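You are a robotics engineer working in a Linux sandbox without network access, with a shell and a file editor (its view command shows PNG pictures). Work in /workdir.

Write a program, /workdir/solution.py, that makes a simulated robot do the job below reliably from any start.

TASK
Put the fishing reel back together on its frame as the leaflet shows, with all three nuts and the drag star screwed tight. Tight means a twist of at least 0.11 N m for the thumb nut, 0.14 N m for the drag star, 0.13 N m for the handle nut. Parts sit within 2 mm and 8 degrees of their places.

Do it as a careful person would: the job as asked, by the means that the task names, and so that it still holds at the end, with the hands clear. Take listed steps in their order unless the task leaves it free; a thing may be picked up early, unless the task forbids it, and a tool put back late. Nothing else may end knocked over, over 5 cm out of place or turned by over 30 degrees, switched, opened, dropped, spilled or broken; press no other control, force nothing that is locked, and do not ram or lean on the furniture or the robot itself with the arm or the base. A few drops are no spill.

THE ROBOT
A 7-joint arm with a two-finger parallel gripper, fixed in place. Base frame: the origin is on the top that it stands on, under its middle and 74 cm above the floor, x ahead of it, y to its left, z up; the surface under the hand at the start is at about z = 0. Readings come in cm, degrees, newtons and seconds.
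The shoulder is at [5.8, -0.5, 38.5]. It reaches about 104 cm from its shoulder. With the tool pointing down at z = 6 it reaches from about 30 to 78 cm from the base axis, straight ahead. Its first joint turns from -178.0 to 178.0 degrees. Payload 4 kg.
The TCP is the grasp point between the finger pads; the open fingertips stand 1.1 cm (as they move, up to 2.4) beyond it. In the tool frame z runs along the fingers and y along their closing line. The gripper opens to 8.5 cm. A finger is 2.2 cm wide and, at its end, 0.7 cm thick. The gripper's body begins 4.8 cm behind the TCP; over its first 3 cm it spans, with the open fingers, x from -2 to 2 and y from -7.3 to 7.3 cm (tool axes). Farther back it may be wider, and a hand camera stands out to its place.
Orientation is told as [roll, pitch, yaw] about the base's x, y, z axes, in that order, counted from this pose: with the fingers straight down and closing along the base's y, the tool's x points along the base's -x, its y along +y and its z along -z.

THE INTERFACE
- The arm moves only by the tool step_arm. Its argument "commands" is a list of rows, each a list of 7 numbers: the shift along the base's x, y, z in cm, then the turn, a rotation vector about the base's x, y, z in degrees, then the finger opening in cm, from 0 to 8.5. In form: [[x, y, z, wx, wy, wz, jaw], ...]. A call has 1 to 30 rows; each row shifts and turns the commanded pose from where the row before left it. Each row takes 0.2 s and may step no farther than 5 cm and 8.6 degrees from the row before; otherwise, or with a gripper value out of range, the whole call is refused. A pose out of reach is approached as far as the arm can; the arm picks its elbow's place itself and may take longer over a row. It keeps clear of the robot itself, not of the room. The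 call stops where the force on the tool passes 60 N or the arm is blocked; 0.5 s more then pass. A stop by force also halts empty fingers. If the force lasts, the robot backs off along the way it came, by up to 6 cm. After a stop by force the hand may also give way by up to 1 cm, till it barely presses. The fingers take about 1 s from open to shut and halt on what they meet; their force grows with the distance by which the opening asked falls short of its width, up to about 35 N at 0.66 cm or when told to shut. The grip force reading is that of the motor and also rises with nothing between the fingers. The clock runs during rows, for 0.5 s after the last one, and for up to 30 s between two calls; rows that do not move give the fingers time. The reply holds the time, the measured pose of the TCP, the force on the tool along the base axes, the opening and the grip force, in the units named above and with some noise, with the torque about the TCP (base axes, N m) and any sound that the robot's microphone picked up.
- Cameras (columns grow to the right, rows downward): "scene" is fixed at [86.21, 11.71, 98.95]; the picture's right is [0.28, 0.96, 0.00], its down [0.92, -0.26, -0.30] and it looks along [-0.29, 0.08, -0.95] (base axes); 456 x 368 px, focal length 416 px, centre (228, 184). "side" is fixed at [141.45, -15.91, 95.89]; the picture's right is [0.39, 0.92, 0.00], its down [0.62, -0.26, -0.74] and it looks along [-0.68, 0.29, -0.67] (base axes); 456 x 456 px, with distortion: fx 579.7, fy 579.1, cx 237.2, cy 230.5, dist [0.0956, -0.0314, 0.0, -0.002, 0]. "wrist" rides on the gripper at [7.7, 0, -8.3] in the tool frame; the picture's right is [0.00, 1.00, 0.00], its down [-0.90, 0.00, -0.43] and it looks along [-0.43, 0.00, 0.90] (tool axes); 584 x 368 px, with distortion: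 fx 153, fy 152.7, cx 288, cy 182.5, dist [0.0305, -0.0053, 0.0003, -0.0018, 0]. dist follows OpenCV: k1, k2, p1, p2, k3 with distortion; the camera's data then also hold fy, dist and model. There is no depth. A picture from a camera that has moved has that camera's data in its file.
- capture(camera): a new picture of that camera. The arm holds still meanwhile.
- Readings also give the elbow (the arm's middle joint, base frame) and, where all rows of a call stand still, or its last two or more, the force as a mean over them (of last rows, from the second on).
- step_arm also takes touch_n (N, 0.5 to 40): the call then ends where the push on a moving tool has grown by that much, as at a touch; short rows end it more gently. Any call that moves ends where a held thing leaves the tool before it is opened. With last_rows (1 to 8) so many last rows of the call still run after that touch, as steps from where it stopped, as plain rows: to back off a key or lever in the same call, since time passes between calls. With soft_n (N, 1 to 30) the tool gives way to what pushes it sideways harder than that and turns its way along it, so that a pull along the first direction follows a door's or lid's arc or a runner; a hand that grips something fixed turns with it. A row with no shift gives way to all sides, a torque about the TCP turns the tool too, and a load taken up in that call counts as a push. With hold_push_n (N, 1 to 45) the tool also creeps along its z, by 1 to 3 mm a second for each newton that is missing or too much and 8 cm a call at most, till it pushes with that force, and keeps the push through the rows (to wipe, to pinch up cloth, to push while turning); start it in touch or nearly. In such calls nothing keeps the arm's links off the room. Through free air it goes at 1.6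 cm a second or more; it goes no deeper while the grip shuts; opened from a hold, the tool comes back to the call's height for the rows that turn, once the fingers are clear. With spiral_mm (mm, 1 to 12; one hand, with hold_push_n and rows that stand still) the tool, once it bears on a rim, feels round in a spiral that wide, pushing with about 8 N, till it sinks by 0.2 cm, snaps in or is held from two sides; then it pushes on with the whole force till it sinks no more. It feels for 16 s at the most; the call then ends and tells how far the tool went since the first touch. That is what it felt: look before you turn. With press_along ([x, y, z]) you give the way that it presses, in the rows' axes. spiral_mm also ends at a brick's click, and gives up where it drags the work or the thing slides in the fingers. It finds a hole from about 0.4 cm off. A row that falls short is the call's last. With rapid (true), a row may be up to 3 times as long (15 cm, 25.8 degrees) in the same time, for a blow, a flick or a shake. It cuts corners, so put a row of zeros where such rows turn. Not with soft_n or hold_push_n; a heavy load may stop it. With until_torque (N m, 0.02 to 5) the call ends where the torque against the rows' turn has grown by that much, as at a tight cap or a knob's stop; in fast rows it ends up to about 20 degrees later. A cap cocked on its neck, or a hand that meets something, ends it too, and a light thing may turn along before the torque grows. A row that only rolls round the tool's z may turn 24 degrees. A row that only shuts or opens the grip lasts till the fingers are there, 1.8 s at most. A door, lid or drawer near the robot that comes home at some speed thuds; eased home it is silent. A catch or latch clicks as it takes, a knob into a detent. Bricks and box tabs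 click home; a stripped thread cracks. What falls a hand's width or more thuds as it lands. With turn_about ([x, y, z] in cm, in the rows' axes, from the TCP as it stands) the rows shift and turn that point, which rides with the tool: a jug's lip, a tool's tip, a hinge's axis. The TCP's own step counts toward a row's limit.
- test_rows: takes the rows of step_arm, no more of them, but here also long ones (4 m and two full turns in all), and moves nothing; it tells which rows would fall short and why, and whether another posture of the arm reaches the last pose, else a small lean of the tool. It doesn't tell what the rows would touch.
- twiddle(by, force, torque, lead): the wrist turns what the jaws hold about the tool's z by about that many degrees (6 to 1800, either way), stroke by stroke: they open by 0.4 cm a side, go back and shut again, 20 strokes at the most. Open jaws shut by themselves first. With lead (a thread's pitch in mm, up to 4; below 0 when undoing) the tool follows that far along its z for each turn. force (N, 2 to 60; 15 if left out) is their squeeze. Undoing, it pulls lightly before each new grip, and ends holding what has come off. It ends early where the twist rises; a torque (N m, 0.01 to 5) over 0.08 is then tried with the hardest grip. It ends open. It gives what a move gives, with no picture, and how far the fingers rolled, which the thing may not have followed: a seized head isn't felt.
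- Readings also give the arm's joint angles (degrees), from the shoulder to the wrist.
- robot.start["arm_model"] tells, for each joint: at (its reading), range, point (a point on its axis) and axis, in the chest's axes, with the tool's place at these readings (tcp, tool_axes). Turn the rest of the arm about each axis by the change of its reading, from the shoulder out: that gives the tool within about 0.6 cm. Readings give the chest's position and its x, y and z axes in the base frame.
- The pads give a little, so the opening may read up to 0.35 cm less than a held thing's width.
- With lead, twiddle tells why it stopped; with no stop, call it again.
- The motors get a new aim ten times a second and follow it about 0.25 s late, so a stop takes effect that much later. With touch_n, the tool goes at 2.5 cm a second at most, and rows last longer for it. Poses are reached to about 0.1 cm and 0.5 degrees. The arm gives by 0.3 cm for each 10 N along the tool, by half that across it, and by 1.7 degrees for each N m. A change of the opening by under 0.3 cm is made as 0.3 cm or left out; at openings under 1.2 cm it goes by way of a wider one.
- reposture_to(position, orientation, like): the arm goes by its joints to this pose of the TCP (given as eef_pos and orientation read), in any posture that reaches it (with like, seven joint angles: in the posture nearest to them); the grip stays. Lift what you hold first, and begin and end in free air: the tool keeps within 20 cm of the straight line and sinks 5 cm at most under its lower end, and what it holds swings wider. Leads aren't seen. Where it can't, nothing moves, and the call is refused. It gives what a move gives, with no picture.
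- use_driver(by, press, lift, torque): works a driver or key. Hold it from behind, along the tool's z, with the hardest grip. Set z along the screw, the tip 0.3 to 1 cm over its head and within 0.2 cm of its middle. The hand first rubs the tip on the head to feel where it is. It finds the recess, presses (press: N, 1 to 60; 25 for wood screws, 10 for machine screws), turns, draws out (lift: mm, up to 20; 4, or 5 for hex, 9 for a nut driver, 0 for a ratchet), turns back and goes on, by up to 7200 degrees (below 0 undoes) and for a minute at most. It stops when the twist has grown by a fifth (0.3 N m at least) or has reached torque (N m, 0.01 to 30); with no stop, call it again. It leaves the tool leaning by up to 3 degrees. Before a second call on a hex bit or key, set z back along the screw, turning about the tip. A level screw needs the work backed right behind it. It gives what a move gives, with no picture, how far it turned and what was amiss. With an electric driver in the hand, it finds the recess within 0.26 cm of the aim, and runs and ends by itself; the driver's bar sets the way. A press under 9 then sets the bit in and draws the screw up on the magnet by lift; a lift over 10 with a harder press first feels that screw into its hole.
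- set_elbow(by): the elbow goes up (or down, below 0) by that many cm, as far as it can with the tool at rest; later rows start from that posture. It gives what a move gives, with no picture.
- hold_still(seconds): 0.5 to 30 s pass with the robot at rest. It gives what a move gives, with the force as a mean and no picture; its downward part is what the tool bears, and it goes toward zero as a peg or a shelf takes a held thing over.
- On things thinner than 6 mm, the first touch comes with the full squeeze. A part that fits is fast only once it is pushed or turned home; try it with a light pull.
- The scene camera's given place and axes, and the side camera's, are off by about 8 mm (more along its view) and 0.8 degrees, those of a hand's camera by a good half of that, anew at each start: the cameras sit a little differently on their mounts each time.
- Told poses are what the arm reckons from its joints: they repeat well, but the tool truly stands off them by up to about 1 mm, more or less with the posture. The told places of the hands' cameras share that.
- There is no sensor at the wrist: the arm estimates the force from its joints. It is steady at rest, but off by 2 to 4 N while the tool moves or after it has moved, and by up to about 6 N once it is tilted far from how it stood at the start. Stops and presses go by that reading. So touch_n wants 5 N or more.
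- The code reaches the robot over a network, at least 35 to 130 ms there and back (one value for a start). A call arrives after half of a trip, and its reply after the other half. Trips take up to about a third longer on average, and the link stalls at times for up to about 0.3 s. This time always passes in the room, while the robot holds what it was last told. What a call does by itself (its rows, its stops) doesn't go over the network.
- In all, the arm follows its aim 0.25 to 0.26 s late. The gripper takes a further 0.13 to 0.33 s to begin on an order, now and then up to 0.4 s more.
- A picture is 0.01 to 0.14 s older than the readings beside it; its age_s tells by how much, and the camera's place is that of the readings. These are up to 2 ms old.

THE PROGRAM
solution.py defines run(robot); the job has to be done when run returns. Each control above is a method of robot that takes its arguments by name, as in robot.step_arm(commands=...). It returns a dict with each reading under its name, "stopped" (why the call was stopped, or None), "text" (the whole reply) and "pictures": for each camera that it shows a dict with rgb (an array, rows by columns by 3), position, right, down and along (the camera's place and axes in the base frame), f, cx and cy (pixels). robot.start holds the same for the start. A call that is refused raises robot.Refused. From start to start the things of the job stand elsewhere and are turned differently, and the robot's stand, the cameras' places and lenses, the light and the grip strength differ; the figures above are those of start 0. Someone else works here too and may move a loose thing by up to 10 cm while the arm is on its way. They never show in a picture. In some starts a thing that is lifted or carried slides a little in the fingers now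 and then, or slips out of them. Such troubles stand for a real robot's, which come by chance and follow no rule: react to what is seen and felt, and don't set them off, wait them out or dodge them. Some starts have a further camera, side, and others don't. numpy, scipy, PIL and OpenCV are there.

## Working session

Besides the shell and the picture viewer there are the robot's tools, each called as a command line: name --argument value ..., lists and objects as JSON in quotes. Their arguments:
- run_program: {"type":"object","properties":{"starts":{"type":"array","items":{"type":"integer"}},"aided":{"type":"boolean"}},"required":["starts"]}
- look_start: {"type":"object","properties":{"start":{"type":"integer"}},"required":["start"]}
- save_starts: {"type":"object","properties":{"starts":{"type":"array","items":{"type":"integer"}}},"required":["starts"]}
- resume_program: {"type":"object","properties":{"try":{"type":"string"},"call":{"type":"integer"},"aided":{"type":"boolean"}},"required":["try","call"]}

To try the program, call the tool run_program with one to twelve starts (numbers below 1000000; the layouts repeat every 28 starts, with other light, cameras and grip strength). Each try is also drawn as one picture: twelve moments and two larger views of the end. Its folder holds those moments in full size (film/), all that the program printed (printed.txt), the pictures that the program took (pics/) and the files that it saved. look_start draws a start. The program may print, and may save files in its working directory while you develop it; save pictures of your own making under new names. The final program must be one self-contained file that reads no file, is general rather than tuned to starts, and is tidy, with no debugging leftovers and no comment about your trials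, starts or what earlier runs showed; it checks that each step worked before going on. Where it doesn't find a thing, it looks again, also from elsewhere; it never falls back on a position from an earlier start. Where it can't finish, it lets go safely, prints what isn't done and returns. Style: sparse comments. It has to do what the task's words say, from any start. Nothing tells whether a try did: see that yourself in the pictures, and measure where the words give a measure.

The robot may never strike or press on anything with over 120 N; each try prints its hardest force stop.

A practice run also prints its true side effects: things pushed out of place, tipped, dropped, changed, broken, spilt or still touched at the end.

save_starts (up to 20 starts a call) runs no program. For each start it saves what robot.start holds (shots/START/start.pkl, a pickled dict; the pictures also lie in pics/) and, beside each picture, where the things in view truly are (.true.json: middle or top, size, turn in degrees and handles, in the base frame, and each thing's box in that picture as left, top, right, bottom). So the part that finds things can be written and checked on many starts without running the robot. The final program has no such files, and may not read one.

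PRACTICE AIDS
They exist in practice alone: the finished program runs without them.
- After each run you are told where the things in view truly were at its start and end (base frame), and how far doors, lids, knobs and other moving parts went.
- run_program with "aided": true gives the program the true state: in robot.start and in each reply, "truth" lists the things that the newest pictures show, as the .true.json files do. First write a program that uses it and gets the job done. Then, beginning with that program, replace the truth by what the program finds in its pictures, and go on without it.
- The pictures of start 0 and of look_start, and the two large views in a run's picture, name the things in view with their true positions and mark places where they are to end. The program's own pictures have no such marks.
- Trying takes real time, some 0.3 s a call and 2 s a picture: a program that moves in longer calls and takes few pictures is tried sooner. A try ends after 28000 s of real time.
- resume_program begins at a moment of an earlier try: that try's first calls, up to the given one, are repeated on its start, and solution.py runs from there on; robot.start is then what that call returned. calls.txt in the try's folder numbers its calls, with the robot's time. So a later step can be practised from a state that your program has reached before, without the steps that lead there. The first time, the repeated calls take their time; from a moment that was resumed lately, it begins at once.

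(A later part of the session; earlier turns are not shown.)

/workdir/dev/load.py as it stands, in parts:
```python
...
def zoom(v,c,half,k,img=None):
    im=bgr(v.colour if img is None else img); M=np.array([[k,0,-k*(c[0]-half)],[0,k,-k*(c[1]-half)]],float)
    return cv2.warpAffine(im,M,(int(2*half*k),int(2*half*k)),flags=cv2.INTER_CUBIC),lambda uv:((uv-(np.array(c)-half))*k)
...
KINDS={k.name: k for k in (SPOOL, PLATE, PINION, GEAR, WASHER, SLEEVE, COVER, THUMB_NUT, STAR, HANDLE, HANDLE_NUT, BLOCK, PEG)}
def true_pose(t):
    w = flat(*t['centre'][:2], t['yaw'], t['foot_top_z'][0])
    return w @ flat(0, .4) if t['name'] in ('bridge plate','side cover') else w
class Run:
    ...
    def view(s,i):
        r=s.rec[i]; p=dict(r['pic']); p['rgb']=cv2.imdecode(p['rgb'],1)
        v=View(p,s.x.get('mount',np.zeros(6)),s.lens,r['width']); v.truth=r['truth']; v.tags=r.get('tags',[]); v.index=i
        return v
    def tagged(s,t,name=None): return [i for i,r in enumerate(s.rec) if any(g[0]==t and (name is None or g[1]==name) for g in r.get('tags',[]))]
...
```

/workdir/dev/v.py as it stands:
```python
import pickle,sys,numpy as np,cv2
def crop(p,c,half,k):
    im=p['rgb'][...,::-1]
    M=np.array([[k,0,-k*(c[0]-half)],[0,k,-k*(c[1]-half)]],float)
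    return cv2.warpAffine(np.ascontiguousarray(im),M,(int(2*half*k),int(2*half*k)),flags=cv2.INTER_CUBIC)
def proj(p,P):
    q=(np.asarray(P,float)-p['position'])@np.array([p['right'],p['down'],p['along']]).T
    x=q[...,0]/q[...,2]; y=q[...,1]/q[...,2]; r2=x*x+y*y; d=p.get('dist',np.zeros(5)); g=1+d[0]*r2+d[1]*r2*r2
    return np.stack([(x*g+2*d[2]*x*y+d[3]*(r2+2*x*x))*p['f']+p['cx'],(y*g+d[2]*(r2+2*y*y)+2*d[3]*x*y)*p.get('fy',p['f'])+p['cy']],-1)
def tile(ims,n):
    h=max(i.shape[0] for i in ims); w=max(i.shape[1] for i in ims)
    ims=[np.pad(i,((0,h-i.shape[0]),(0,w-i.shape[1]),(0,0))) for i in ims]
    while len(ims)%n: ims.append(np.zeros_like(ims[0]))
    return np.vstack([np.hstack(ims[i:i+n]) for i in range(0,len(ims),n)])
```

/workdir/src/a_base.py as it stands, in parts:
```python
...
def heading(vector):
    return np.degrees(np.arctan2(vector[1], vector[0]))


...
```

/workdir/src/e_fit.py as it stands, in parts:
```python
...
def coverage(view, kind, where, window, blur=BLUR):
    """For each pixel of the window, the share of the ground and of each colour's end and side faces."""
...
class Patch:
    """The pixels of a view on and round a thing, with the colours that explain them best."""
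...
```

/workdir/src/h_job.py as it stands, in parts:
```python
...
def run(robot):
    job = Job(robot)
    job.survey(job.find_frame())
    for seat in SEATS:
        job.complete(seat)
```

```bash
cd /workdir; cat > dev/t_truth.py <<'E'
exec(open('/workdir/dev/load.py').read())
r=Run(sys.argv[1]); name=sys.argv[2]; last=None
for i,x in enumerate(r.rec):
    ts=[(t['centre'],t['yaw'],t['tilt'],t['foot_top_z']) for t in x['truth'] or [] if t['name']==name]
    g=[g[:2] for g in x.get('tags',[])]
    if ts!=last and (ts or g and g[0][1]==name): print(i,x['call'],g,ts)
    if ts: last=ts
E
python dev/t_truth.py 013_start10 'paddle handle'; python dev/t_truth.py 013_start6 'paddle handle' | tail -8;  python dev/t_truth.py 013_start12 'paddle handle' | head -12; python dev/t_truth.py 013_start19 'paddle handle' | head -12; python dev/t_truth.py 013_start8 'drag star'; python dev/t_truth.py 013_start1 'drag star'
```

```text
0 3 [] [([67.6, 20.9, 1.6], 84.0, 0, [0.0, 3.1])]
86 371 [('hover', 'paddle handle')] [([52.5, -2.7, 18.5], 45.0, 0, [17.0, 20.1])]
87 379 [('in', 'paddle handle')] [([52.0, -2.7, 15.5], 45.0, 0, [13.9, 17.1])]
88 383 [('after', 'paddle handle')] [([52.0, -2.7, 15.5], 45.0, 0, [13.9, 17.0])]
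95 428 [('tight', 'handle nut')] [([52.0, -2.7, 15.5], 17.0, 0, [13.9, 17.0])]
0 4 [] [([71.3, 5.9, 1.6], -43.0, 0, [0.0, 3.1])]
81 347 [('hover', 'paddle handle')] [([59.3, -4.4, 18.4], -44.0, 0, [16.9, 20.0])]
82 355 [('in', 'paddle handle')] [([59.3, -4.4, 15.5], -45.0, 0, [13.9, 17.0])]
0 3 [] [([78.0, 38.5, 1.6], -128.0, 0, [0.0, 3.1])]
80 352 [('grip', 'paddle handle')] [([77.9, 38.6, 1.6], -128.0, 0, [0.0, 3.1])]
81 357 [] [([63.4, 35.0, 0.9], -74.0, 89, [0.0, 1.9])]
0 3 [] [([53.8, 19.9, 1.6], 141.0, 0, [0.0, 3.1])]
86 367 [] [([39.4, 49.9, 0.9], -180.0, 89, [0.0, 1.9])]
0 3 [] [([81.1, 51.5, 0.5], -37.0, 0, [0.0, 0.9])]
73 314 [('look', 'drag star')] [([81.9, 50.0, 0.5], -41.0, 0, [0.0, 0.9])]
75 328 [('look', 'drag star')] [([82.6, 48.7, 0.5], -45.0, 0, [0.0, 0.9])]
77 339 [('look', 'drag star')] [([82.8, 49.2, 0.5], -49.0, 0, [0.0, 0.9])]
79 353 [('look', 'drag star')] [([82.5, 52.0, 0.5], -66.0, 0, [0.0, 0.9])]
83 372 [('look', 'drag star')] [([80.9, 53.2, 0.5], -63.0, 0, [0.0, 0.9])]
85 382 [('grip', 'drag star')] [([80.8, 53.3, 0.5], -65.0, 0, [0.0, 0.9])]
0 3 [] [([18.1, 9.2, 0.5], -4.0, 0, [0.0, 0.9])]
82 383 [('look', 'drag star')] [([18.7, 8.7, 0.5], -5.0, 0, [0.0, 0.9])]
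84 399 [('look', 'drag star')] [([18.2, 8.9, 0.5], -6.0, 0, [0.0, 0.9])]
86 410 [('look', 'drag star')] [([18.1, 8.9, 0.5], -7.0, 0, [0.0, 0.9])]
88 424 [('look', 'drag star')] [([18.6, 8.2, 0.5], -7.0, 0, [0.0, 0.9])]
90 438 [('look', 'drag star')] [([18.0, 8.5, 0.5], -8.0, 0, [0.0, 0.9])]
92 452 [('look', 'drag star')] [([17.9, 8.4, 0.5], -9.0, 0, [0.0, 0.9])]
```

```bash
cd /workdir; rm -f pics/m.png; cat > dev/t_hand.py <<'E'
exec(open('/workdir/dev/load.py').read())
# t_hand.py tag run... : in-hand crops with the fitted model under them
def panel(v,k,w,size=196):
    p=Patch(v,k,w); low,sz=p.window; sh=coverage(v,k,w,p.window)
    img=v.colour.copy(); img[low[1]:low[1]+sz[1],low[0]:low[0]+sz[0]]=sh@p.palette; img*=(.4+.6*v.clear[...,None])
    c=low+sz/2; half=max(max(sz)/2,28); kk=size/2/half
    return np.vstack([zoom(v,c,half,kk)[0][:size-1,:size-1],zoom(v,c,half,kk,img)[0][:size-1,:size-1]])
if __name__=='__main__':
    ims=[]
    for d in sys.argv[2:]:
        r=Run(d)
        for i in r.tagged(sys.argv[1]):
            v=r.view(i); g=v.tags[0]; k=KINDS[g[1]]; ims.append(panel(v,k,g[2]))
    cv2.imwrite('pics/m.png',tile(ims,6))
E
python dev/t_hand.py hover 013_start10
```

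```text
(no output)
```

View /workdir/pics/m.png

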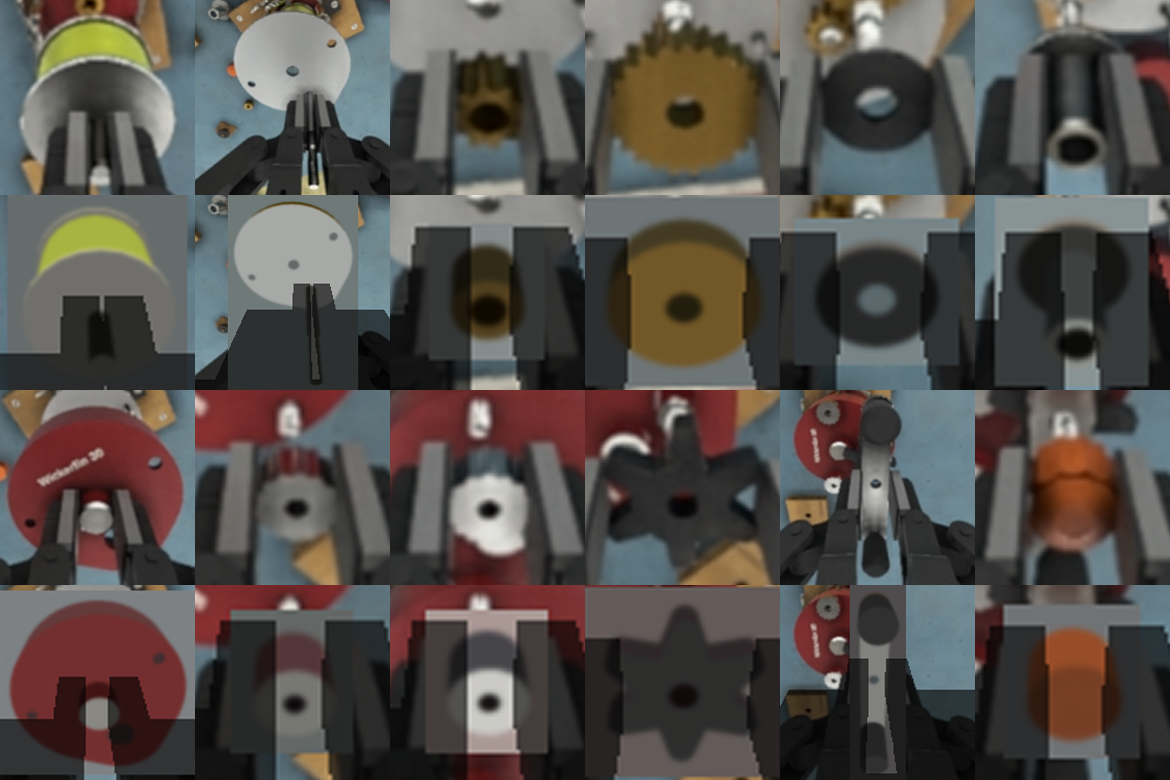

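```bash
cd /workdir; cat >> dev/load.py <<'E'

D13=[f'013_start{i}' for i in (1,5,6,8,10,12,13,14,15,17,19,26)]
def truth_of(v,k,near):
    ts=[t for t in v.truth or [] if t['name']==k.name]
    if not ts: return None
    t=min(ts,key=lambda t:np.linalg.norm(true_pose(t)[:3,3]-near[:3,3])); return true_pose(t),t
E
python - <<'E'
exec(open('/workdir/dev/load.py').read())
for d in D13:
    r=Run(d); F=r.x['frame']; print(d,'frame',F[:2,3],heading(F[:3,0]).round(1),'mount',r.x['mount'])
    row=[]
    for i in r.tagged('hover'):
        v=r.view(i); g=v.tags[0]; k=KINDS[g[1]]; tp=truth_of(v,k,g[2])
        if tp is None: continue
        e=tp[0][:3,3]-g[2][:3,3]
        row.append(f"{k.name.split()[-1][:3]} {e[0]*10:.1f},{e[1]*10:.1f},{e[2]*10:.0f} s{heading(v.tool[:3,0]):.0f} e{r.rec[i]['joints'][2]:.0f}"+(f" T{tp[1]['tilt']}" if tp[1]['tilt']>1 else ''))
    print('   ',' | '.join(row))
E
```

```text
013_start1 frame [33.931 25.057] -89.8 mount [-0.014  0.287 -0.436  0.565  0.477 -0.631]
    spo 0.5,0.4,-0 s75 e-2 | pla -0.3,0.6,-1 s104 e-2 | pin -0.1,-1.0,0 s30 e-0 | gea 0.4,-0.1,-0 s1 e-0 | was 1.1,-0.5,-0 s30 e1 | sle 0.5,0.3,0 s30 e1 | cov 0.6,0.4,-0 s44 e-2 | nut 1.0,0.3,-0 s45 e0 | nut -0.2,1.2,-0 s90 e-2
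013_start5 frame [44.999 28.918] 0.1 mount [ 0.403 -0.232  0.801  0.18  -0.119 -0.474]
    spo -0.1,0.4,-0 s15 e0 | pla -0.6,0.2,0 s-136 e6 | pin 0.2,-0.1,0 s-120 e3 | gea -0.5,0.1,-1 s90 e-0 | was -0.7,-0.5,0 s45 e0 | sle -0.3,1.5,-0 s30 e-1 | cov -0.4,0.7,-1 s120 e-1 | nut -0.2,-0.4,-1 s-0 e0 | nut -0.1,0.5,-1 s45 e-0 | sta -0.5,0.9,0 s2 e1 | han 1.0,-0.1,-0 s-0 e14 | nut -0.4,0.4,0 s0 e1
013_start6 frame [57.363 -6.352] 135.2 mount [-0.08  -0.098 -0.646 -0.015  0.069  0.318]
    spo -1.0,0.6,0 s-30 e1 | pla -0.1,0.0,0 s165 e-11 | pin 0.5,0.5,-0 s-135 e1 | gea -0.9,-0.5,0 s45 e-1 | was -1.7,-0.5,-0 s15 e-1 | sle -0.7,1.1,0 s-15 e0 | cov -0.2,-0.9,-0 s-135 e-0 | nut 0.2,-1.5,0 s120 e3 | nut 0.6,-0.5,-0 s135 e-1 | sta -0.5,0.7,-0 s15 e0 | han -0.7,-0.1,-0 s-45 e1 | nut -0.6,-0.2,-1 s-45 e1
013_start8 frame [40.    33.981] 0.0 mount [-0.301 -0.316 -0.221  0.424 -0.094  0.101]
    spo -1.1,-0.5,-0 s15 e-0 | pla -1.0,0.2,0 s-29 e1 | pin 0.9,-0.2,0 s60 e-1 | gea 1.1,0.4,1 s90 e-0 | was -1.1,-1.7,0 s45 e-2 | sle 0.9,-0.9,-0 s15 e8 | cov -0.4,-0.3,0 s-89 e3 | nut 0.3,-0.7,0 s-0 e0 | nut 0.5,-0.6,-0 s45 e-2
013_start10 frame [50.223 -0.66 ] 45.2 mount [-0.649 -0.234  0.098 -0.107  0.104 -0.178]
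    spo -0.5,-0.7,1 s30 e-1 | pla 0.1,-1.9,0 s106 e-1 | pin -0.6,-0.3,1 s-45 e1 | gea -0.2,-0.1,0 s-45 e0 | was -0.9,-0.7,-1 s-15 e-1 | sle 0.1,-0.1,0 s-150 e2 | cov -0.4,-0.6,0 s107 e-3 | nut 0.4,-0.7,0 s0 e0 | nut -0.3,-1.7,0 s45 e-0 | sta -0.2,-0.7,0 s0 e-1 | han 2.4,-0.6,1 s45 e0 | nut -0.3,-1.2,0 s45 e-0
013_start12 frame [44.92  29.037] 0.2 mount [-0.448  0.644 -0.366 -0.133 -0.294 -0.375]
    spo -0.3,-0.6,-0 s15 e-0 | pla 1.2,-0.3,-0 s164 e-1 | pin 0.3,-1.2,0 s60 e-1 | gea 0.9,0.5,-0 s90 e-2 | was -0.4,-0.7,1 s46 e1 | sle 0.9,-1.1,-0 s30 e-2 | cov -0.6,-0.6,0 s-60 e0 | nut 0.4,0.2,-0 s0 e0 | nut 1.6,-0.3,-0 s15 e6 | sta 0.1,-0.7,0 s60 e-1
013_start13 frame [40.054 34.016] -0.2 mount [ 0.059 -0.091  0.798 -0.268  0.238  0.622]
    spo -1.2,0.0,-0 s15 e0 | pla -1.0,-0.4,-0 s30 e-1 | pin -0.7,-1.4,1 s59 e-2 | gea -0.2,-0.1,0 s90 e-2 | was -1.0,-1.3,-0 s45 e-1 | sle 1.4,-0.9,0 s60 e-2 | cov -0.6,-0.1,-0 s60 e-1 | nut 0.8,-0.2,-0 s150 e-2 | nut -0.3,-1.1,0 s44 e-0 | sta -0.2,-0.2,0 s30 e-1 | han 0.7,-0.1,-0 s179 e-0 | nut -1.8,0.8,-0 s-165 e36
013_start14 frame [49.92  33.954] 0.2 mount [ 0.202  0.175  0.092  0.015  0.086 -0.077]
    spo -0.6,0.5,-1 s15 e0 | pla -0.1,-0.3,-0 s165 e2 | pin 0.4,0.3,-0 s120 e-2 | gea -0.4,-0.1,-1 s90 e-2 | was -1.3,-0.7,-0 s45 e-1 | sle 1.7,0.7,-0 s30 e-0 | cov 0.3,1.1,-0 s60 e-1 | nut 1.1,-0.3,-0 s0 e0 | nut 0.1,0.1,-1 s-165 e-2 | sta 1.0,-0.5,-1 s14 e1 | han 0.3,0.1,-0 s0 e3 | nut 0.3,-0.6,-0 s1 e1
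013_start15 frame [50.032 24.069] 0.2 mount [ 0.118  0.212 -0.784  0.021 -0.415  0.15 ]
    spo -1.4,0.1,-1 s15 e1 | pla 0.6,-0.9,-1 s-135 e3 | pin 0.2,-1.5,0 s120 e-2 | gea 0.4,-1.2,0 s90 e-2 | was -1.2,2.2,-0 s-60 e1 | sle -0.4,-1.4,-1 s-29 e4 | cov -0.7,0.2,-0 s-74 e2 | nut -1.0,-1.2,0 s0 e0 | nut -0.2,-0.7,-0 s45 e-0 | sta -1.7,-1.6,-1 s31 e-1 | han -0.2,-0.8,-1 s-0 e0 | nut -0.2,-0.8,1 s0 e-0
013_start17 frame [45.028 36.15 ] -179.8 mount [ 0.301  0.807  0.061  0.424  0.288 -0.002]
    spo -1.1,-0.4,-0 s30 e1 | pla 0.4,0.2,-0 s151 e-3 | pin -0.0,-0.5,-0 s120 e-2 | gea -0.2,-1.0,1 s90 e-2 | was 0.3,-0.6,-0 s120 e-2 | sle -0.3,0.1,-1 s30 e-0 | cov -0.6,0.2,0 s-61 e1 | nut -0.7,-0.5,-0 s1 e0 | nut -1.1,0.2,-1 s30 e-2 | sta -0.2,0.1,-0 s30 e-1 | han 1.8,-0.8,-0 s-0 e0 | nut -0.4,0.3,0 s0 e1
013_start19 frame [39.937 33.98 ] -0.2 mount [-0.081 -0.175  0.59  -0.12   0.266  0.312]
    spo -0.4,-0.9,0 s14 e0 | pla 0.3,0.1,-3 s-15 e1 | pin -0.6,-1.2,0 s135 e-2 | gea 0.2,1.1,-0 s90 e-2 | was -0.3,-0.9,-0 s75 e-2 | sle 0.1,-0.6,-0 s-60 e1 | cov -1.1,0.2,-0 s-120 e2 | nut -0.0,-0.6,-1 s-15 e-0 | nut 0.3,0.9,-1 s45 e0 | sta -0.1,0.2,-1 s60 e-1
013_start26 frame [55.805  7.703] -134.9 mount [ 0.08  -0.169 -0.115  0.459 -0.142  0.044]
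    spo -0.4,0.9,0 s30 e-1 | pla -1.4,-0.3,-1 s119 e-3 | pin -0.9,0.4,0 s105 e-1 | gea 1.5,0.1,0 s-44 e1 | was -0.7,0.7,-1 s-0 e0 | sle -0.1,1.1,-1 s15 e-2 | cov -1.8,0.3,-1 s105 e-1 | nut 0.9,1.1,1 s15 e0 | nut 0.8,1.2,1 s45 e-2 | sta -0.3,0.6,0 s-0 e-0
```

```bash
cd /workdir; ls; wc -l src/*.py dev/*.py; cat src/a_base.py src/b_parts.py
```

```text
__pycache__
dev
pics
runs
shots
solution.py
src
start0
   99 src/a_base.py
  166 src/b_parts.py
  223 src/c_arm.py
   89 src/d_view.py
  148 src/e_fit.py
  171 src/f_search.py
  139 src/g_bench.py
  252 src/h_job.py
   24 dev/ba1.py
   39 dev/devtail.py
    9 dev/ed.py
   44 dev/exp_asm.py
   16 dev/g1.py
   19 dev/g2.py
   16 dev/leaf.py
   36 dev/load.py
   28 dev/m_data.py
   10 dev/m_main.py
   25 dev/stat1.py
   39 dev/t_dims.py
   14 dev/t_hand.py
   16 dev/t_lp.py
   16 dev/t_plan.py
   20 dev/t_reproj.py
   16 dev/t_res.py
   30 dev/t_search.py
    7 dev/t_truth.py
   14 dev/v.py
   48 dev/vis.py
  114 dev/xlib.py
 1887 total
"""Reassembles the fishing reel. Lengths are in cm and angles in degrees; poses are 4x4 matrices."""
import itertools
from contextlib import suppress
from dataclasses import dataclass, replace

import cv2
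import numpy as np
from scipy.optimize import least_squares
from scipy.spatial.transform import Rotation

UP = np.array([0., 0., 1.])
TOOL_DOWN = np.diag([-1., 1., -1.])


class Trouble(Exception):
    """A step did not work out."""


# ---------------------------------------------------------------- geometry

def spin(vector):
    return cv2.Rodrigues(np.radians(np.asarray(vector, float)))[0]


def spin_of(axes):
    return Rotation.from_matrix(axes).as_rotvec(degrees=True)


def rz(angle):
    return spin([0, 0, angle])


def ry(angle):
    return spin([0, angle, 0])


def wrap(angle, period=360):
    return (angle + period / 2) % period - period / 2


def heading(vector):
    return np.degrees(np.arctan2(vector[1], vector[0]))


def pose(place=(0, 0, 0), axes=np.eye(3)):
    result = np.eye(4)
    result[:3, :3], result[:3, 3] = axes, place
    return result


def flat(x, y, yaw=0., z=0.):
    return pose((x, y, z), rz(yaw))


def shifted(where, by):
    return pose(by) @ where


def raised(where, by):
    return shifted(where, by * UP)


def apply(where, points):
    return np.asarray(points, float) @ where[:3, :3].T + where[:3, 3]


def inverse(where):
    return pose(-where[:3, 3] @ where[:3, :3], where[:3, :3].T)


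def apart(a, b):
    return np.linalg.norm(a[:2, 3] - b[:2, 3])


def upright(where):
    return where[2, 2] > .998


def pointing(side, tilt=0.):
    """Tool axes with the camera toward the heading side and the fingers swung that way by tilt."""
    return rz(side + 180) @ ry(tilt) @ TOOL_DOWN


def circle(radius, x=0., y=0., corners=24):
    angles = np.linspace(0, 2 * np.pi, corners, endpoint=False)
    return np.c_[x + radius * np.cos(angles), y + radius * np.sin(angles)]


def rectangle(length, width, x=0., y=0.):
    return np.array([[1, 1], [-1, 1], [-1, -1], [1, -1]]) * [length / 2, width / 2] + [x, y]


def hull(*outlines):
    return cv2.convexHull(np.vstack(outlines).astype('f4'))[:, 0].astype(float)


def level(outline, z):
    return np.c_[outline, np.full(len(outline), z)]

# ---------------------------------------------------------------- the things

# Colours are given as multiples of the table's colour.
TABLE = (1., 1., 1.)
PALE = (1.6, 1.3, 1.19)
STEEL = (1.33, 1.07, .94)
CHROME = (.95, .79, .69)
DARK = (.53, .43, .39)
BLACK = (.38, .32, .3)
HOLE = (.33, .29, .26)
BRASS = (1.5, .97, .42)
WOOD = (1.45, .92, .53)
RED = (1.1, .39, .35)
ORANGE = (1.9, .82, .42)
LINE = (1.25, 1.1, .33)
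PAPER = (1.75, 1.4, 1.17)
METALS = STEEL, CHROME, BRASS


@dataclass
class Solid:
    """A convex prism; a hole is a solid of which only the ends show."""
    outline: np.ndarray
    bottom: float
    top: float
    colour: tuple
    hole: bool = False

    @property
    def ends(self):
        return np.vstack([level(self.outline, self.bottom), level(self.outline, self.top)])


def rod(radius, bottom, top, colour, x=0., y=0.):
    return Solid(circle(radius, x, y), bottom, top, colour)


def bore(radius, bottom, top, x=0., y=0.):
    return Solid(circle(radius, x, y, 16), bottom, top, HOLE, True)


@dataclass
class Grip:
    """Where the fingertips go, in the part's axes; period is that of the closing line's heading."""
    place: tuple
    width: float
    period: float = 0.


@dataclass(eq=False)
class Kind:
    name: str
    solids: list
    face: float
    grip: Grip = None
    symmetry: int = 0
    leans: tuple = ()
    spare_grips: tuple = ()

    def __post_init__(self):
        self.cloud = np.vstack([surface_points(s) for s in self.solids if not s.hole])
        self.radius = np.hypot(self.cloud[:, 0], self.cloud[:, 1]).max()
        self.height = self.cloud[:, 2].max()
        self.colours = list(dict.fromkeys(s.colour for s in self.solids))
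        self.palette = np.array([TABLE] + [np.multiply(c, light) for c in self.colours for light in (1, .75)])
        self.ends = np.vstack([s.ends for s in self.solids])
        self.middle = np.r_[(self.ends.min(0) + self.ends.max(0))[:2] / 2, self.face]

    def resting(self, place, yaw, lean=0.):
        """The pose in which it rests on the ground at this place."""
        axes = rz(yaw) @ spin((lean, 0, 0))
        return pose(np.r_[place[:2] - (axes @ self.middle)[:2], place[2] - (self.ends @ axes[2]).min()], axes)


def surface_points(solid):
    closed = np.vstack([solid.outline, solid.outline[:1]])
    run = np.r_[0, np.cumsum(np.linalg.norm(np.diff(closed, axis=0), axis=1))]
    spacing = .5 if run[-1] < 60 else 1.2
    stations = np.linspace(0, run[-1], max(8, int(run[-1] / spacing)), endpoint=False)
    rim = np.c_[np.interp(stations, run, closed[:, 0]), np.interp(stations, run, closed[:, 1])]
    heights = np.linspace(solid.bottom, solid.top, 2 + int((solid.top - solid.bottom) / (3 * spacing)))
    inner = (rim[::2] + rim.mean(0)) / 2
    return np.vstack([level(rim, z) for z in heights] + [level(inner, solid.top)])


STUDS = [(-3.55, .62), (3.55, .62)]
SHAFT = (0., -2.8)
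SCREWS = [(x, y, 2.05) for x in (-6.8, 6.8) for y in (-4.5, 4.5)]
EGG = hull(circle(4.4, corners=48), circle(2.4, *SHAFT, corners=32))
LOBES = [hull(circle(.85, *at * .4, corners=12), circle(.36, *at * 1.92, corners=12)) for at in circle(1, corners=6)]

FRAME = Kind('frame', [
    Solid(rectangle(16, 11.4), 0, 2, WOOD), *[rod(.42, 2, 2.05, STEEL, x, y) for x, y, _ in SCREWS],
    rod(4.5, 2, 2.6, CHROME), rod(4.05, 2.6, 2.61, RED), rod(1.15, 2.6, 3.2, BRASS), bore(.45, 2.6, 3.2),
    *[Solid(rectangle(1.7, 2, x), 2, 3.4, BLACK) for x in (-5.3, 5.3)],
    *[rod(.42, 3.4, 3.5, STEEL, x) for x in (-5.43, 5.43)],
    Solid(rectangle(2.5, .5, 0, 3.75), 4.4, 6.6, STEEL), Solid(rectangle(6.5, .4, 0, 4.65), 4.8, 6.2, STEEL),
    *[rod(.3, 2.6, 8.4, CHROME, x, y) for x, y in [(-1.25, 3.5), (1.25, 3.5), (-2.1, -3.05), (2.1, -3.05)]],
    *[rod(.4, 2.6, 8.4, CHROME, *at) for at in STUDS], *[rod(.22, 8.4, 13, STEEL, *at) for at in STUDS]],
    2.2, symmetry=180)
SPOOL = Kind('line spool', [
    rod(.4, 0, .9, CHROME), rod(2.87, .9, 1.1, STEEL), rod(2.6, 1.1, 5.5, LINE), rod(2.87, 5.5, 5.7, STEEL),
    rod(.4, 5.7, 8.1, CHROME)], 5.7, Grip((0, 0, 6.15), .78), leans=(19,))
PLATE = Kind('bridge plate', [
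    Solid(EGG, 0, .5, PALE), bore(.42, 0, .5), *[bore(.28, 0, .5, *at) for at in STUDS],
    rod(.4, .5, 4.7, CHROME, *SHAFT), rod(.3, 4.7, 7.3, CHROME, *SHAFT)], .5, Grip((*SHAFT, 1.2), .8), 360)
PINION = Kind('pinion', [rod(.8, 0, 1.4, BRASS), bore(.42, 0, 1.4)], 1.4, Grip((0, 0, .2), 1.52))
GEAR = Kind('main gear', [rod(1.8, 0, 1, BRASS), bore(.42, 0, 1)], 1., Grip((0, 0, .15), 3.45))
WASHER = Kind('drag washer', [rod(1.4, 0, .3, DARK), bore(.42, 0, .3)], .3, Grip((0, 0, -.3), 2.8))
SLEEVE = Kind('drag sleeve', [rod(1.4, 0, .3, CHROME), rod(.65, .3, 2.8, STEEL), bore(.42, 0, 2.8)],
              .3, Grip((0, 0, .8), 1.29))
COVER = Kind('side cover', [
    Solid(EGG, 0, 2.3, RED), bore(.75, 0, 2.3, *SHAFT), *[bore(.28, 0, 2.3, *at) for at in STUDS],
    rod(.93, 2.3, 3.6, STEEL)], 2.3, Grip((0, 0, 2.6), 1.8), 360)
THUMB_NUT = Kind('thumb nut', [rod(.9, 0, 1.5, STEEL), bore(.24, 0, 1.5)], 1.5, Grip((0, 0, .3), 1.74))
STAR = Kind('drag star', [rod(1.3, 0, .8, DARK), *[Solid(lobe, 0, .8, DARK) for lobe in LOBES], bore(.38, 0, .8)],
            .8, Grip((0, 0, .15), 4.18, 60), 60, spare_grips=(Grip((0, 0, .15), 4.5),))
HANDLE = Kind('paddle handle', [
    Solid(hull(circle(.88, -4.75), circle(.88, 4.75)), 0, .45, STEEL), bore(.33, 0, .45),
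    *[rod(.9, .45, 3, BLACK, x) for x in (-4.75, 4.75)]], .8, Grip((0, 0, .08), 1.78, 180), 180,
    spare_grips=(Grip((-4.75, 0, 1), 1.8), Grip((4.75, 0, 1), 1.8)))
HANDLE_NUT = Kind('handle nut', [rod(1.03, 0, 1.48, ORANGE), rod(.5, 1.79, 1.8, ORANGE)], 1.48,
                  Grip((0, 0, .3), 2.07))
BLOCK = Kind('spool block', [Solid(rectangle(7, 7), 0, 1.4, WOOD), bore(.5, 0, 1.4)], 1.4, symmetry=90)
PEG = Kind('washer peg', [Solid(rectangle(4, 4), 0, .8, WOOD), rod(.8, .8, 1.5, WOOD), rod(.35, 1.5, 2.1, WOOD)],
           .8, symmetry=90)
PEGGED = Kind('washer on its peg', PEG.solids + [rod(1.4, 1.5, 1.8, DARK)], .8, symmetry=90)
BLOCKED = Kind('spool in its block', BLOCK.solids[:1] + [replace(s, bottom=s.bottom + .5, top=s.top + .5)
                                                         for s in SPOOL.solids[1:]], 6.2, symmetry=90)
STACKS = {PEGGED: {PEG: 0, WASHER: 1.5}, BLOCKED: {BLOCK: 0, SPOOL: .5}}
SCREW = Kind('screw head', [rod(.42, -.05, 0, STEEL)], 0.)
BUSHING = Kind('bushing', [rod(1.15, -.6, 0, BRASS), bore(.45, -.6, 0)], 0.)
MARKS = [(SCREW, at) for at in SCREWS] + [(SCREW, (x, 0, 3.5)) for x in (-5.43, 5.43)] + [(BUSHING, (0, 0, 3.2))]


def sheet_points(across, up):
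    """Points of the leaflet's sloping sheet, in its own axes."""
    across, up = np.broadcast_arrays(across, up)
    return np.stack([across, up * .47 - 9.65, up * .883], -1).reshape(-1, 3)


LEAFLET = Kind('leaflet', [Solid(rectangle(42, 19.3 - .73 * z, 0, .165 * z), z, z + 1.5, PAPER)
                           for z in np.arange(0, 26, 1.5)], 26.5)


@dataclass
class Seat:
    """A part's place in the frame's axes, the heights of its foot where it first meets a rod and where it
    comes to rest unturned, and for a nut the twist to ask for in N m and the pitch in mm."""
    kind: Kind
    place: tuple
    entry: float
    rest: float = None
    torque: float = 0.
    lead: float = 0.

    def __post_init__(self):
        self.rest = self.rest or self.place[2]


SEATS = [
    Seat(SPOOL, (0, 0, 2.5), 13), Seat(PLATE, (0, 0, 8.4), 13), Seat(PINION, (0, 0, 8.9), 13),
    Seat(GEAR, (*SHAFT, 8.9), 15.7), Seat(WASHER, (*SHAFT, 9.9), 15.7), Seat(SLEEVE, (*SHAFT, 10.2), 15.7),
    Seat(COVER, (0, 0, 8.9), 15.7), *[Seat(THUMB_NUT, (*stud, 11.3), 13, 11.8, .18, .8) for stud in STUDS],
    Seat(STAR, (*SHAFT, 13), 15.7, 13.4, .22, 1.25), Seat(HANDLE, (*SHAFT, 13.9), 15.7),
    Seat(HANDLE_NUT, (*SHAFT, 14.4), 15.7, 15, .2, 1)]
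```

```bash
cd /workdir; cat src/c_arm.py src/d_view.py
```

```text
# ---------------------------------------------------------------- the arm

CAMERA = np.array([7.7, 0., -8.3])
HIGHEST_SWING = 78      # beyond this turn of the first joint the upper arm nears the stand's pole
STAND = Kind('stand', [Solid(rectangle(21, 34.5, 1.5, 4.75), 7, 10, DARK), rod(11, 0, 7, DARK),
                       rod(4.8, 10, 30, DARK, 6), rod(3.2, 10, 70, DARK, -5.5, 17.5)], 10.)
STAND.cloud = np.vstack([STAND.cloud, *itertools.product(np.arange(-3, 12, 1.5), np.arange(-12, 22, 1.5), (7, 10))])


def fingertip(opening):
    """How far the fingertips stand beyond the TCP."""
    return np.sqrt(5.75 ** 2 - (opening / 2 - .55) ** 2) - 3.3


def hand_boxes(opening):
    """The hand as boxes in tool axes, each a low and a high corner; the two pads come first."""
    tip, half = fingertip(opening), opening / 2
    pad = np.array([(-1.1, half, tip - 3.75), (1.1, half + .75, tip)])
    link = np.array([(-1.8, half + .1, tip - 7.2), (1.8, half + 3.2, tip - 3.7)])
    return np.array([
        pad, np.sort(pad * [1, -1, 1], 0), link, np.sort(link * [1, -1, 1], 0),
        [(-2, -7.3, -9), (2, 7.3, -4.8)], [(-4.4, -4.4, -31), (4.4, 4.4, -7.8)],
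        [(-6.2, -2.2, -12), (10, 2.2, -7.4)], [(0, -4.8, -17), (8.5, 4.8, -12)]])


def corners(box):
    return np.array(list(itertools.product(*np.transpose(box))))


def segment_gap(points, a, b):
    share = np.clip((points - a) @ (b - a) / np.dot(b - a, b - a), 0, 1)
    return np.linalg.norm(points - a - share[:, None] * (b - a), axis=1).min()


class Arm:
    def __init__(self, robot):
        self.robot = robot
        model = robot.start['arm_model']
        points = np.array(model['point']) + robot.start['chest position']
        tcp = np.array(model['tcp']) + robot.start['chest position']
        self.shoulder = np.r_[points[0, :2], points[1, 2]]
        self.links = np.linalg.norm(np.diff([points[1], points[3], points[5], tcp], axis=0), axis=1)
        self.limits = np.array(model['range'], float) + [4, -4]
        self.obstacles = STAND.cloud
        self.floor = 0.
        self.load = None
        self.note(robot.start)
        self.aim, self.jaw = self.tool, min(self.width, 8.5)

    def note(self, reply):
        self.reply = reply
        axes = Rotation.from_euler('xyz', reply['orientation'], degrees=True).as_matrix() @ TOOL_DOWN
        self.tool = pose(reply['eef_pos'], axes)
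        self.joints = np.array(reply['joint angles'], float)
        self.width = reply['gripper_width']
        return reply

    def bearing(self, place):
        return heading(place[:2] - self.shoulder[:2])

    def distance(self, place):
        return np.linalg.norm(place[:2] - self.shoulder[:2])

    def skeleton(self, joints):
        """The elbow, the wrist and the tool's pose at these joint angles."""
        upper = rz(joints[0]) @ ry(joints[1])
        fore = upper @ rz(-joints[2]) @ ry(joints[3])
        axes = fore @ rz(-joints[4]) @ ry(joints[5]) @ rz(180 - joints[6])
        elbow = self.shoulder + self.links[0] * upper[:, 2]
        wrist = elbow + self.links[1] * fore[:, 2]
        return elbow, wrist, pose(wrist + self.links[2] * axes[:, 2], axes)

    def solve(self, goal, strict=True):
        """Joint angles for a tool pose, the elbow as high as the pole allows; None if out of reach."""
        upper_arm, forearm, hand = self.links
        span = goal[:3, 3] - hand * goal[:3, 2] - self.shoulder
        length = np.linalg.norm(span)
        if not 26 < length < upper_arm + forearm - .7:
            return None
        along = span / length
        above = UP - along[2] * along
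        above /= np.linalg.norm(above)
        lean = np.arccos((upper_arm ** 2 + length ** 2 - forearm ** 2) / (2 * upper_arm * length))
        for swivel in range(0, 75, 4):
            arm = np.cos(lean) * along + np.sin(lean) * spin(along * swivel) @ above
            first = heading(span) + wrap(heading(arm) - heading(span), 180)
            if first <= HIGHEST_SWING:
                break
        second = np.degrees(np.arctan2(arm @ rz(first)[:, 0], arm[2]))
        upper = rz(first) @ ry(second)
        fore = (span - upper_arm * arm) @ upper / forearm
        third, fourth = -heading(fore), np.degrees(np.arccos(np.clip(fore[2], -1, 1)))
        rest = (upper @ rz(-third) @ ry(fourth)).T @ goal[:3, :3]
        fifth = -wrap(heading(rest[:, 2]), 180)
        rest = rz(fifth) @ rest
        sixth = np.degrees(np.arctan2(rest[0, 2], rest[2, 2]))
        seventh = wrap(180 - heading((ry(-sixth) @ rest)[:, 0]))
        joints = np.array([first, second, third, fourth, fifth, sixth, seventh])
        fits = (joints > self.limits[:, 0]).all() and (joints < self.limits[:, 1]).all()
        fits = fits and first <= HIGHEST_SWING and (abs(sixth) > 10 or abs(fifth) < 20)
        return joints if fits or not strict else None

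    def clearance(self, tool, opening=None, load=None, obstacles=None, elbow=None):
        """The least gap between the obstacles and the hand, the box of what it holds and the forearm."""
        boxes = hand_boxes(self.jaw if opening is None else opening)
        points = self.obstacles if obstacles is None else obstacles
        if load is not None:
            boxes = np.vstack([boxes, [load]])
        lowest = tool[2, 3] + np.minimum(boxes[:, 0] * tool[2, :3], boxes[:, 1] * tool[2, :3]).sum(1)
        gap = min(lowest[2:].min(), lowest.min() - self.floor if self.floor else 9.)
        local = (points - tool[:3, 3]) @ tool[:3, :3]
        local = local[(abs(local[:, :2]) < 16).all(1) & (local[:, 2] < 16), None]
        if len(local):
            outside = np.maximum(boxes[:, 0] - local, local - boxes[:, 1])
            gaps = np.linalg.norm(np.maximum(outside, 0), axis=2) + np.minimum(outside.max(2), 0)
            gap = min(gap, gaps.min())
        if elbow is not None:
            wrist = tool[:3, 3] - self.links[2] * tool[:3, 2]
            gap = min(gap, segment_gap(points, wrist, elbow) - 6, wrist[2] - 6)
        return gap

    def free(self, tool, margin, strict=True, **hand):
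        joints = self.solve(tool, strict)
        return joints is not None and self.clearance(tool, elbow=self.skeleton(joints)[0], **hand) >= margin

    def rows(self, start, goal, pace):
        shift, turn = goal[:3, 3] - start[:3, 3], spin_of(goal[:3, :3] @ start[:3, :3].T)
        count = max(1, int(np.ceil(max(np.linalg.norm(shift) / pace, np.linalg.norm(turn) / 8))))
        return [[*map(float, np.r_[shift, turn] / count), float(self.jaw)] for _ in range(count)]

    def send(self, rows, goal, **options):
        """Runs the rows and tells whether they came to their end."""
        for first in range(0, len(rows), 30):
            if self.note(self.robot.step_arm(commands=rows[first:first + 30], **options))['stopped']:
                self.aim = self.tool
                return False
        self.aim = goal
        return True

    def move(self, goal, pace=4., **options):
        return self.send(self.rows(self.aim, goal, pace), goal, **options)

    def settle(self, goal, pace=2.):
        """Moves to the goal and takes out what the readings still differ by."""
        self.move(goal, pace)
        for _ in range(3):
            turn = np.linalg.norm(spin_of(goal[:3, :3] @ self.tool[:3, :3].T))
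            if apart(goal, self.tool) < .03 and abs(goal[2, 3] - self.tool[2, 3]) < .06 and turn < .35:
                break
            self.aim = self.tool
            self.move(goal)

    def grip(self, opening):
        self.jaw = float(np.clip(opening, 0, 8.5))
        self.note(self.robot.step_arm(commands=[[0, 0, 0, 0, 0, 0, self.jaw]]))
        return self.width

    def feel_round(self):
        """Presses down and feels round for a hole."""
        self.note(self.robot.step_arm(commands=[[0, 0, 0, 0, 0, 0, self.jaw]] * 3, hold_push_n=10, spiral_mm=4,
                                      press_along=[0, 0, -1]))
        self.aim = self.tool

    def sweep(self, start, end):
        count = int(abs(end - start).max() / 3) + 2
        return [self.skeleton(start + share * (end - start)) for share in np.linspace(0, 1, count)]

    def exits(self, tool, joints, hand):
        """Poses straight above or behind this one that it reaches unhindered, with their joint angles."""
        found, margin = [(0, tool, joints)], min(self.clearance(tool, **hand) - .3, .5)
        for way in [UP] + [-tool[:3, 2]] * int(tool[2, 2] > -.99):
            for length in range(1, 33):
                spot = shifted(tool, way * length)
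                if not self.free(spot, margin, strict=False, **hand):
                    break
                if length % 3 == 0:
                    found.append((length, spot, joints + wrap(self.solve(spot, False) - joints)))
        return [f for f in found if self.clearance(f[1], **hand) >= 1.5]

    def route(self, goal, hand):
        """How far and where to go straight out, and the postures to swing through from there."""
        ways = itertools.product(self.exits(self.aim, self.joints, hand), self.exits(goal, self.solve(goal), hand))
        ways = sorted(ways, key=lambda pair: pair[0][0] + pair[1][0])
        for detour in (False, True):
            for (length, out, start), (_, into, end) in ways:
                legs = [(into, end)]
                if detour:
                    bearing = (self.bearing(out[:3, 3]) + self.bearing(into[:3, 3])) / 2
                    via = pose(self.shoulder + rz(bearing) @ (45, 0, 0), pointing(bearing))
                    legs.insert(0, (via, self.solve(via)))
                postures = [start] + [joints for _, joints in legs]
                if all(self.clearance(tool, elbow=elbow, **hand) >= 1.5
                       for a, b in zip(postures, postures[1:]) for elbow, _, tool in self.sweep(a, b)):
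                    return length, out, legs
        raise Trouble('no clear way for the arm')

    def swing(self, goal, joints):
        """Goes by the joints to a posture."""
        angles = Rotation.from_matrix(goal[:3, :3] @ TOOL_DOWN).as_euler('xyz', degrees=True)
        try:
            self.note(self.robot.reposture_to(position=goal[:3, 3].tolist(), orientation=angles.tolist(),
                                              like=joints.tolist()))
            self.aim = self.tool if self.reply['stopped'] else goal
        except self.robot.Refused:
            path = [self.aim] + [tool for _, _, tool in self.sweep(self.joints, joints)[2:-1:2]]
            self.send([row for a, b in zip(path, path[1:] + [goal]) for row in self.rows(a, b, 4.5)], goal)
            if abs(self.joints[2] - joints[2]) > 20:
                self.note(self.robot.set_elbow(by=20))
        if np.linalg.norm(self.tool[:3, 3] - goal[:3, 3]) > 1:
            raise Trouble('the arm fell short of its goal')

    def travel(self, goal):
        """Goes through free air to a pose, round what is known to be in the way."""
        for _ in range(4):
            length, out, legs = self.route(goal, dict(opening=min(self.width, 8.5), load=self.load))
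            if not length:
                break
            self.move(out)
        for spot, joints in legs:
            self.swing(spot, joints)
        if not np.allclose(goal, self.aim) and not self.move(goal):
            raise Trouble('the arm met something on its way')

# ---------------------------------------------------------------- pictures

def table_colour(rgb):
    r, g, b = (rgb[::2, ::2].reshape(-1, 3) + 1.).T
    blue = (b > 1.13 * r) & (g > 1.05 * r) & (b > .95 * g) & (b > 60)
    return np.median(np.c_[r, g, b][blue] if blue.sum() > 200 else np.c_[r, g, b], 0)


def shades(colour):
    """Lightness, warmth and greenness, all zero on the table."""
    r, g, b = np.moveaxis(np.log(np.maximum(colour, 0) + .03) - .03, -1, 0)
    return np.stack([(r + g + b) / 3, r - b, g - (r + b) / 2], -1)


def likeness(shade, colour, spread):
    return np.exp(-.5 * (((shade - shades(np.array(colour))) / spread) ** 2).sum(-1)).astype('f4')


class View:
    """A picture with its camera; mount corrects the told place and turn, in the camera's own axes."""

    def __init__(self, picture, mount=np.zeros(6), lens=None, opening=8.5):
        self.colour = (picture['rgb'] / table_colour(picture['rgb'])).astype('f4')
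        self.focal = np.array([picture['f'], picture.get('fy', picture['f'])])
        self.centre = np.array([picture['cx'], picture['cy']])
        self.lens = np.r_[picture.get('dist', ()), np.zeros(5)][:5]
        axes = Rotation.from_matrix(np.transpose([picture['right'], picture['down'], picture['along']]))
        self.told = pose(picture['position'], axes.as_matrix())
        self.tool, self.opening = None if lens is None else self.told @ inverse(lens), opening
        self.correct(mount)
        self.clear = self.unhidden()

    def correct(self, mount):
        self.camera = self.told @ pose(mount[:3], spin(mount[3:]))
        self.place = self.camera[:3, 3]
        return self

    def project(self, points):
        local = (np.asarray(points, float) - self.place) @ self.camera[:3, :3]
        x, y = np.moveaxis(np.clip(local[..., :2] / np.maximum(local[..., 2:], 1e-3), -9, 9), -1, 0)
        k1, k2, p1, p2, k3 = self.lens
        r2 = np.minimum(x * x + y * y, 6.)
        gain = 1 + r2 * (k1 + r2 * (k2 + r2 * k3))
        bent = [x * gain + 2 * p1 * x * y + p2 * (r2 + 2 * x * x), y * gain + p1 * (r2 + 2 * y * y) + 2 * p2 * x * y]
        return np.stack(bent, -1) * self.focal + self.centre

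    def sample(self, image, points):
        pixels = self.project(points).astype('f4')
        return cv2.remap(image, pixels[..., 0], pixels[..., 1], cv2.INTER_LINEAR)

    def scale(self, point):
        """Pixels to a centimetre at that point."""
        return self.focal[0] / max((point - self.place) @ self.camera[:3, 2], 1.)

    def cover(self, mask, points, value=0):
        cv2.fillConvexPoly(mask, cv2.convexHull(self.project(points).round().astype('i4')), value)

    def unhidden(self, border=3):
        """One where the hand is not in the way."""
        mask = np.ones(self.colour.shape[:2], 'f4')
        if self.tool is not None:
            for box in hand_boxes(self.opening)[:5]:
                self.cover(mask, apply(self.tool, corners(box)))
        return cv2.erode(mask, np.ones((2 * border + 1,) * 2, 'u1'))


def grid(middle, half, step, z):
    steps = np.arange(-round(half / step), round(half / step) + 1) * step
    x, y = np.meshgrid(middle[0] + steps, middle[1] + steps)
    return np.dstack([x, y, np.full_like(x, z)])


def spot_frame(view, middle, half):
    """The likeliest place of the frame, a red disc on a wooden board on the table, and its score."""
    places = grid(middle, half, .5, FRAME.face)
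    shade = shades(view.sample(view.colour, places))
    wood, red = likeness(shade, WOOD, (.5, .25, .1)), likeness(shade, RED, (.5, .35, .2))
    table = likeness(shade, TABLE, (.55, .12, .06))
    best = 0., None
    for yaw in range(0, 180, 6):
        x, y, _ = np.moveaxis(grid((0, 0), 11, .5, 0) @ rz(yaw), -1, 0)
        radius, beyond = np.hypot(x, y), np.maximum(abs(x) - 8, abs(y) - 5.7)
        zones = [(wood, (beyond < -.4) & (radius > 5)), (red, (radius < 3.8) & (radius > 1.3)),
                 (table, (beyond > .6) & (beyond < 2))]
        score = np.prod([cv2.filter2D(image, -1, (zone / zone.sum()).astype('f4')) for image, zone in zones], 0)
        if score.max() > best[0]:
            best = score.max(), flat(*places.reshape(-1, 3)[score.argmax(), :2], yaw)
    return best
```

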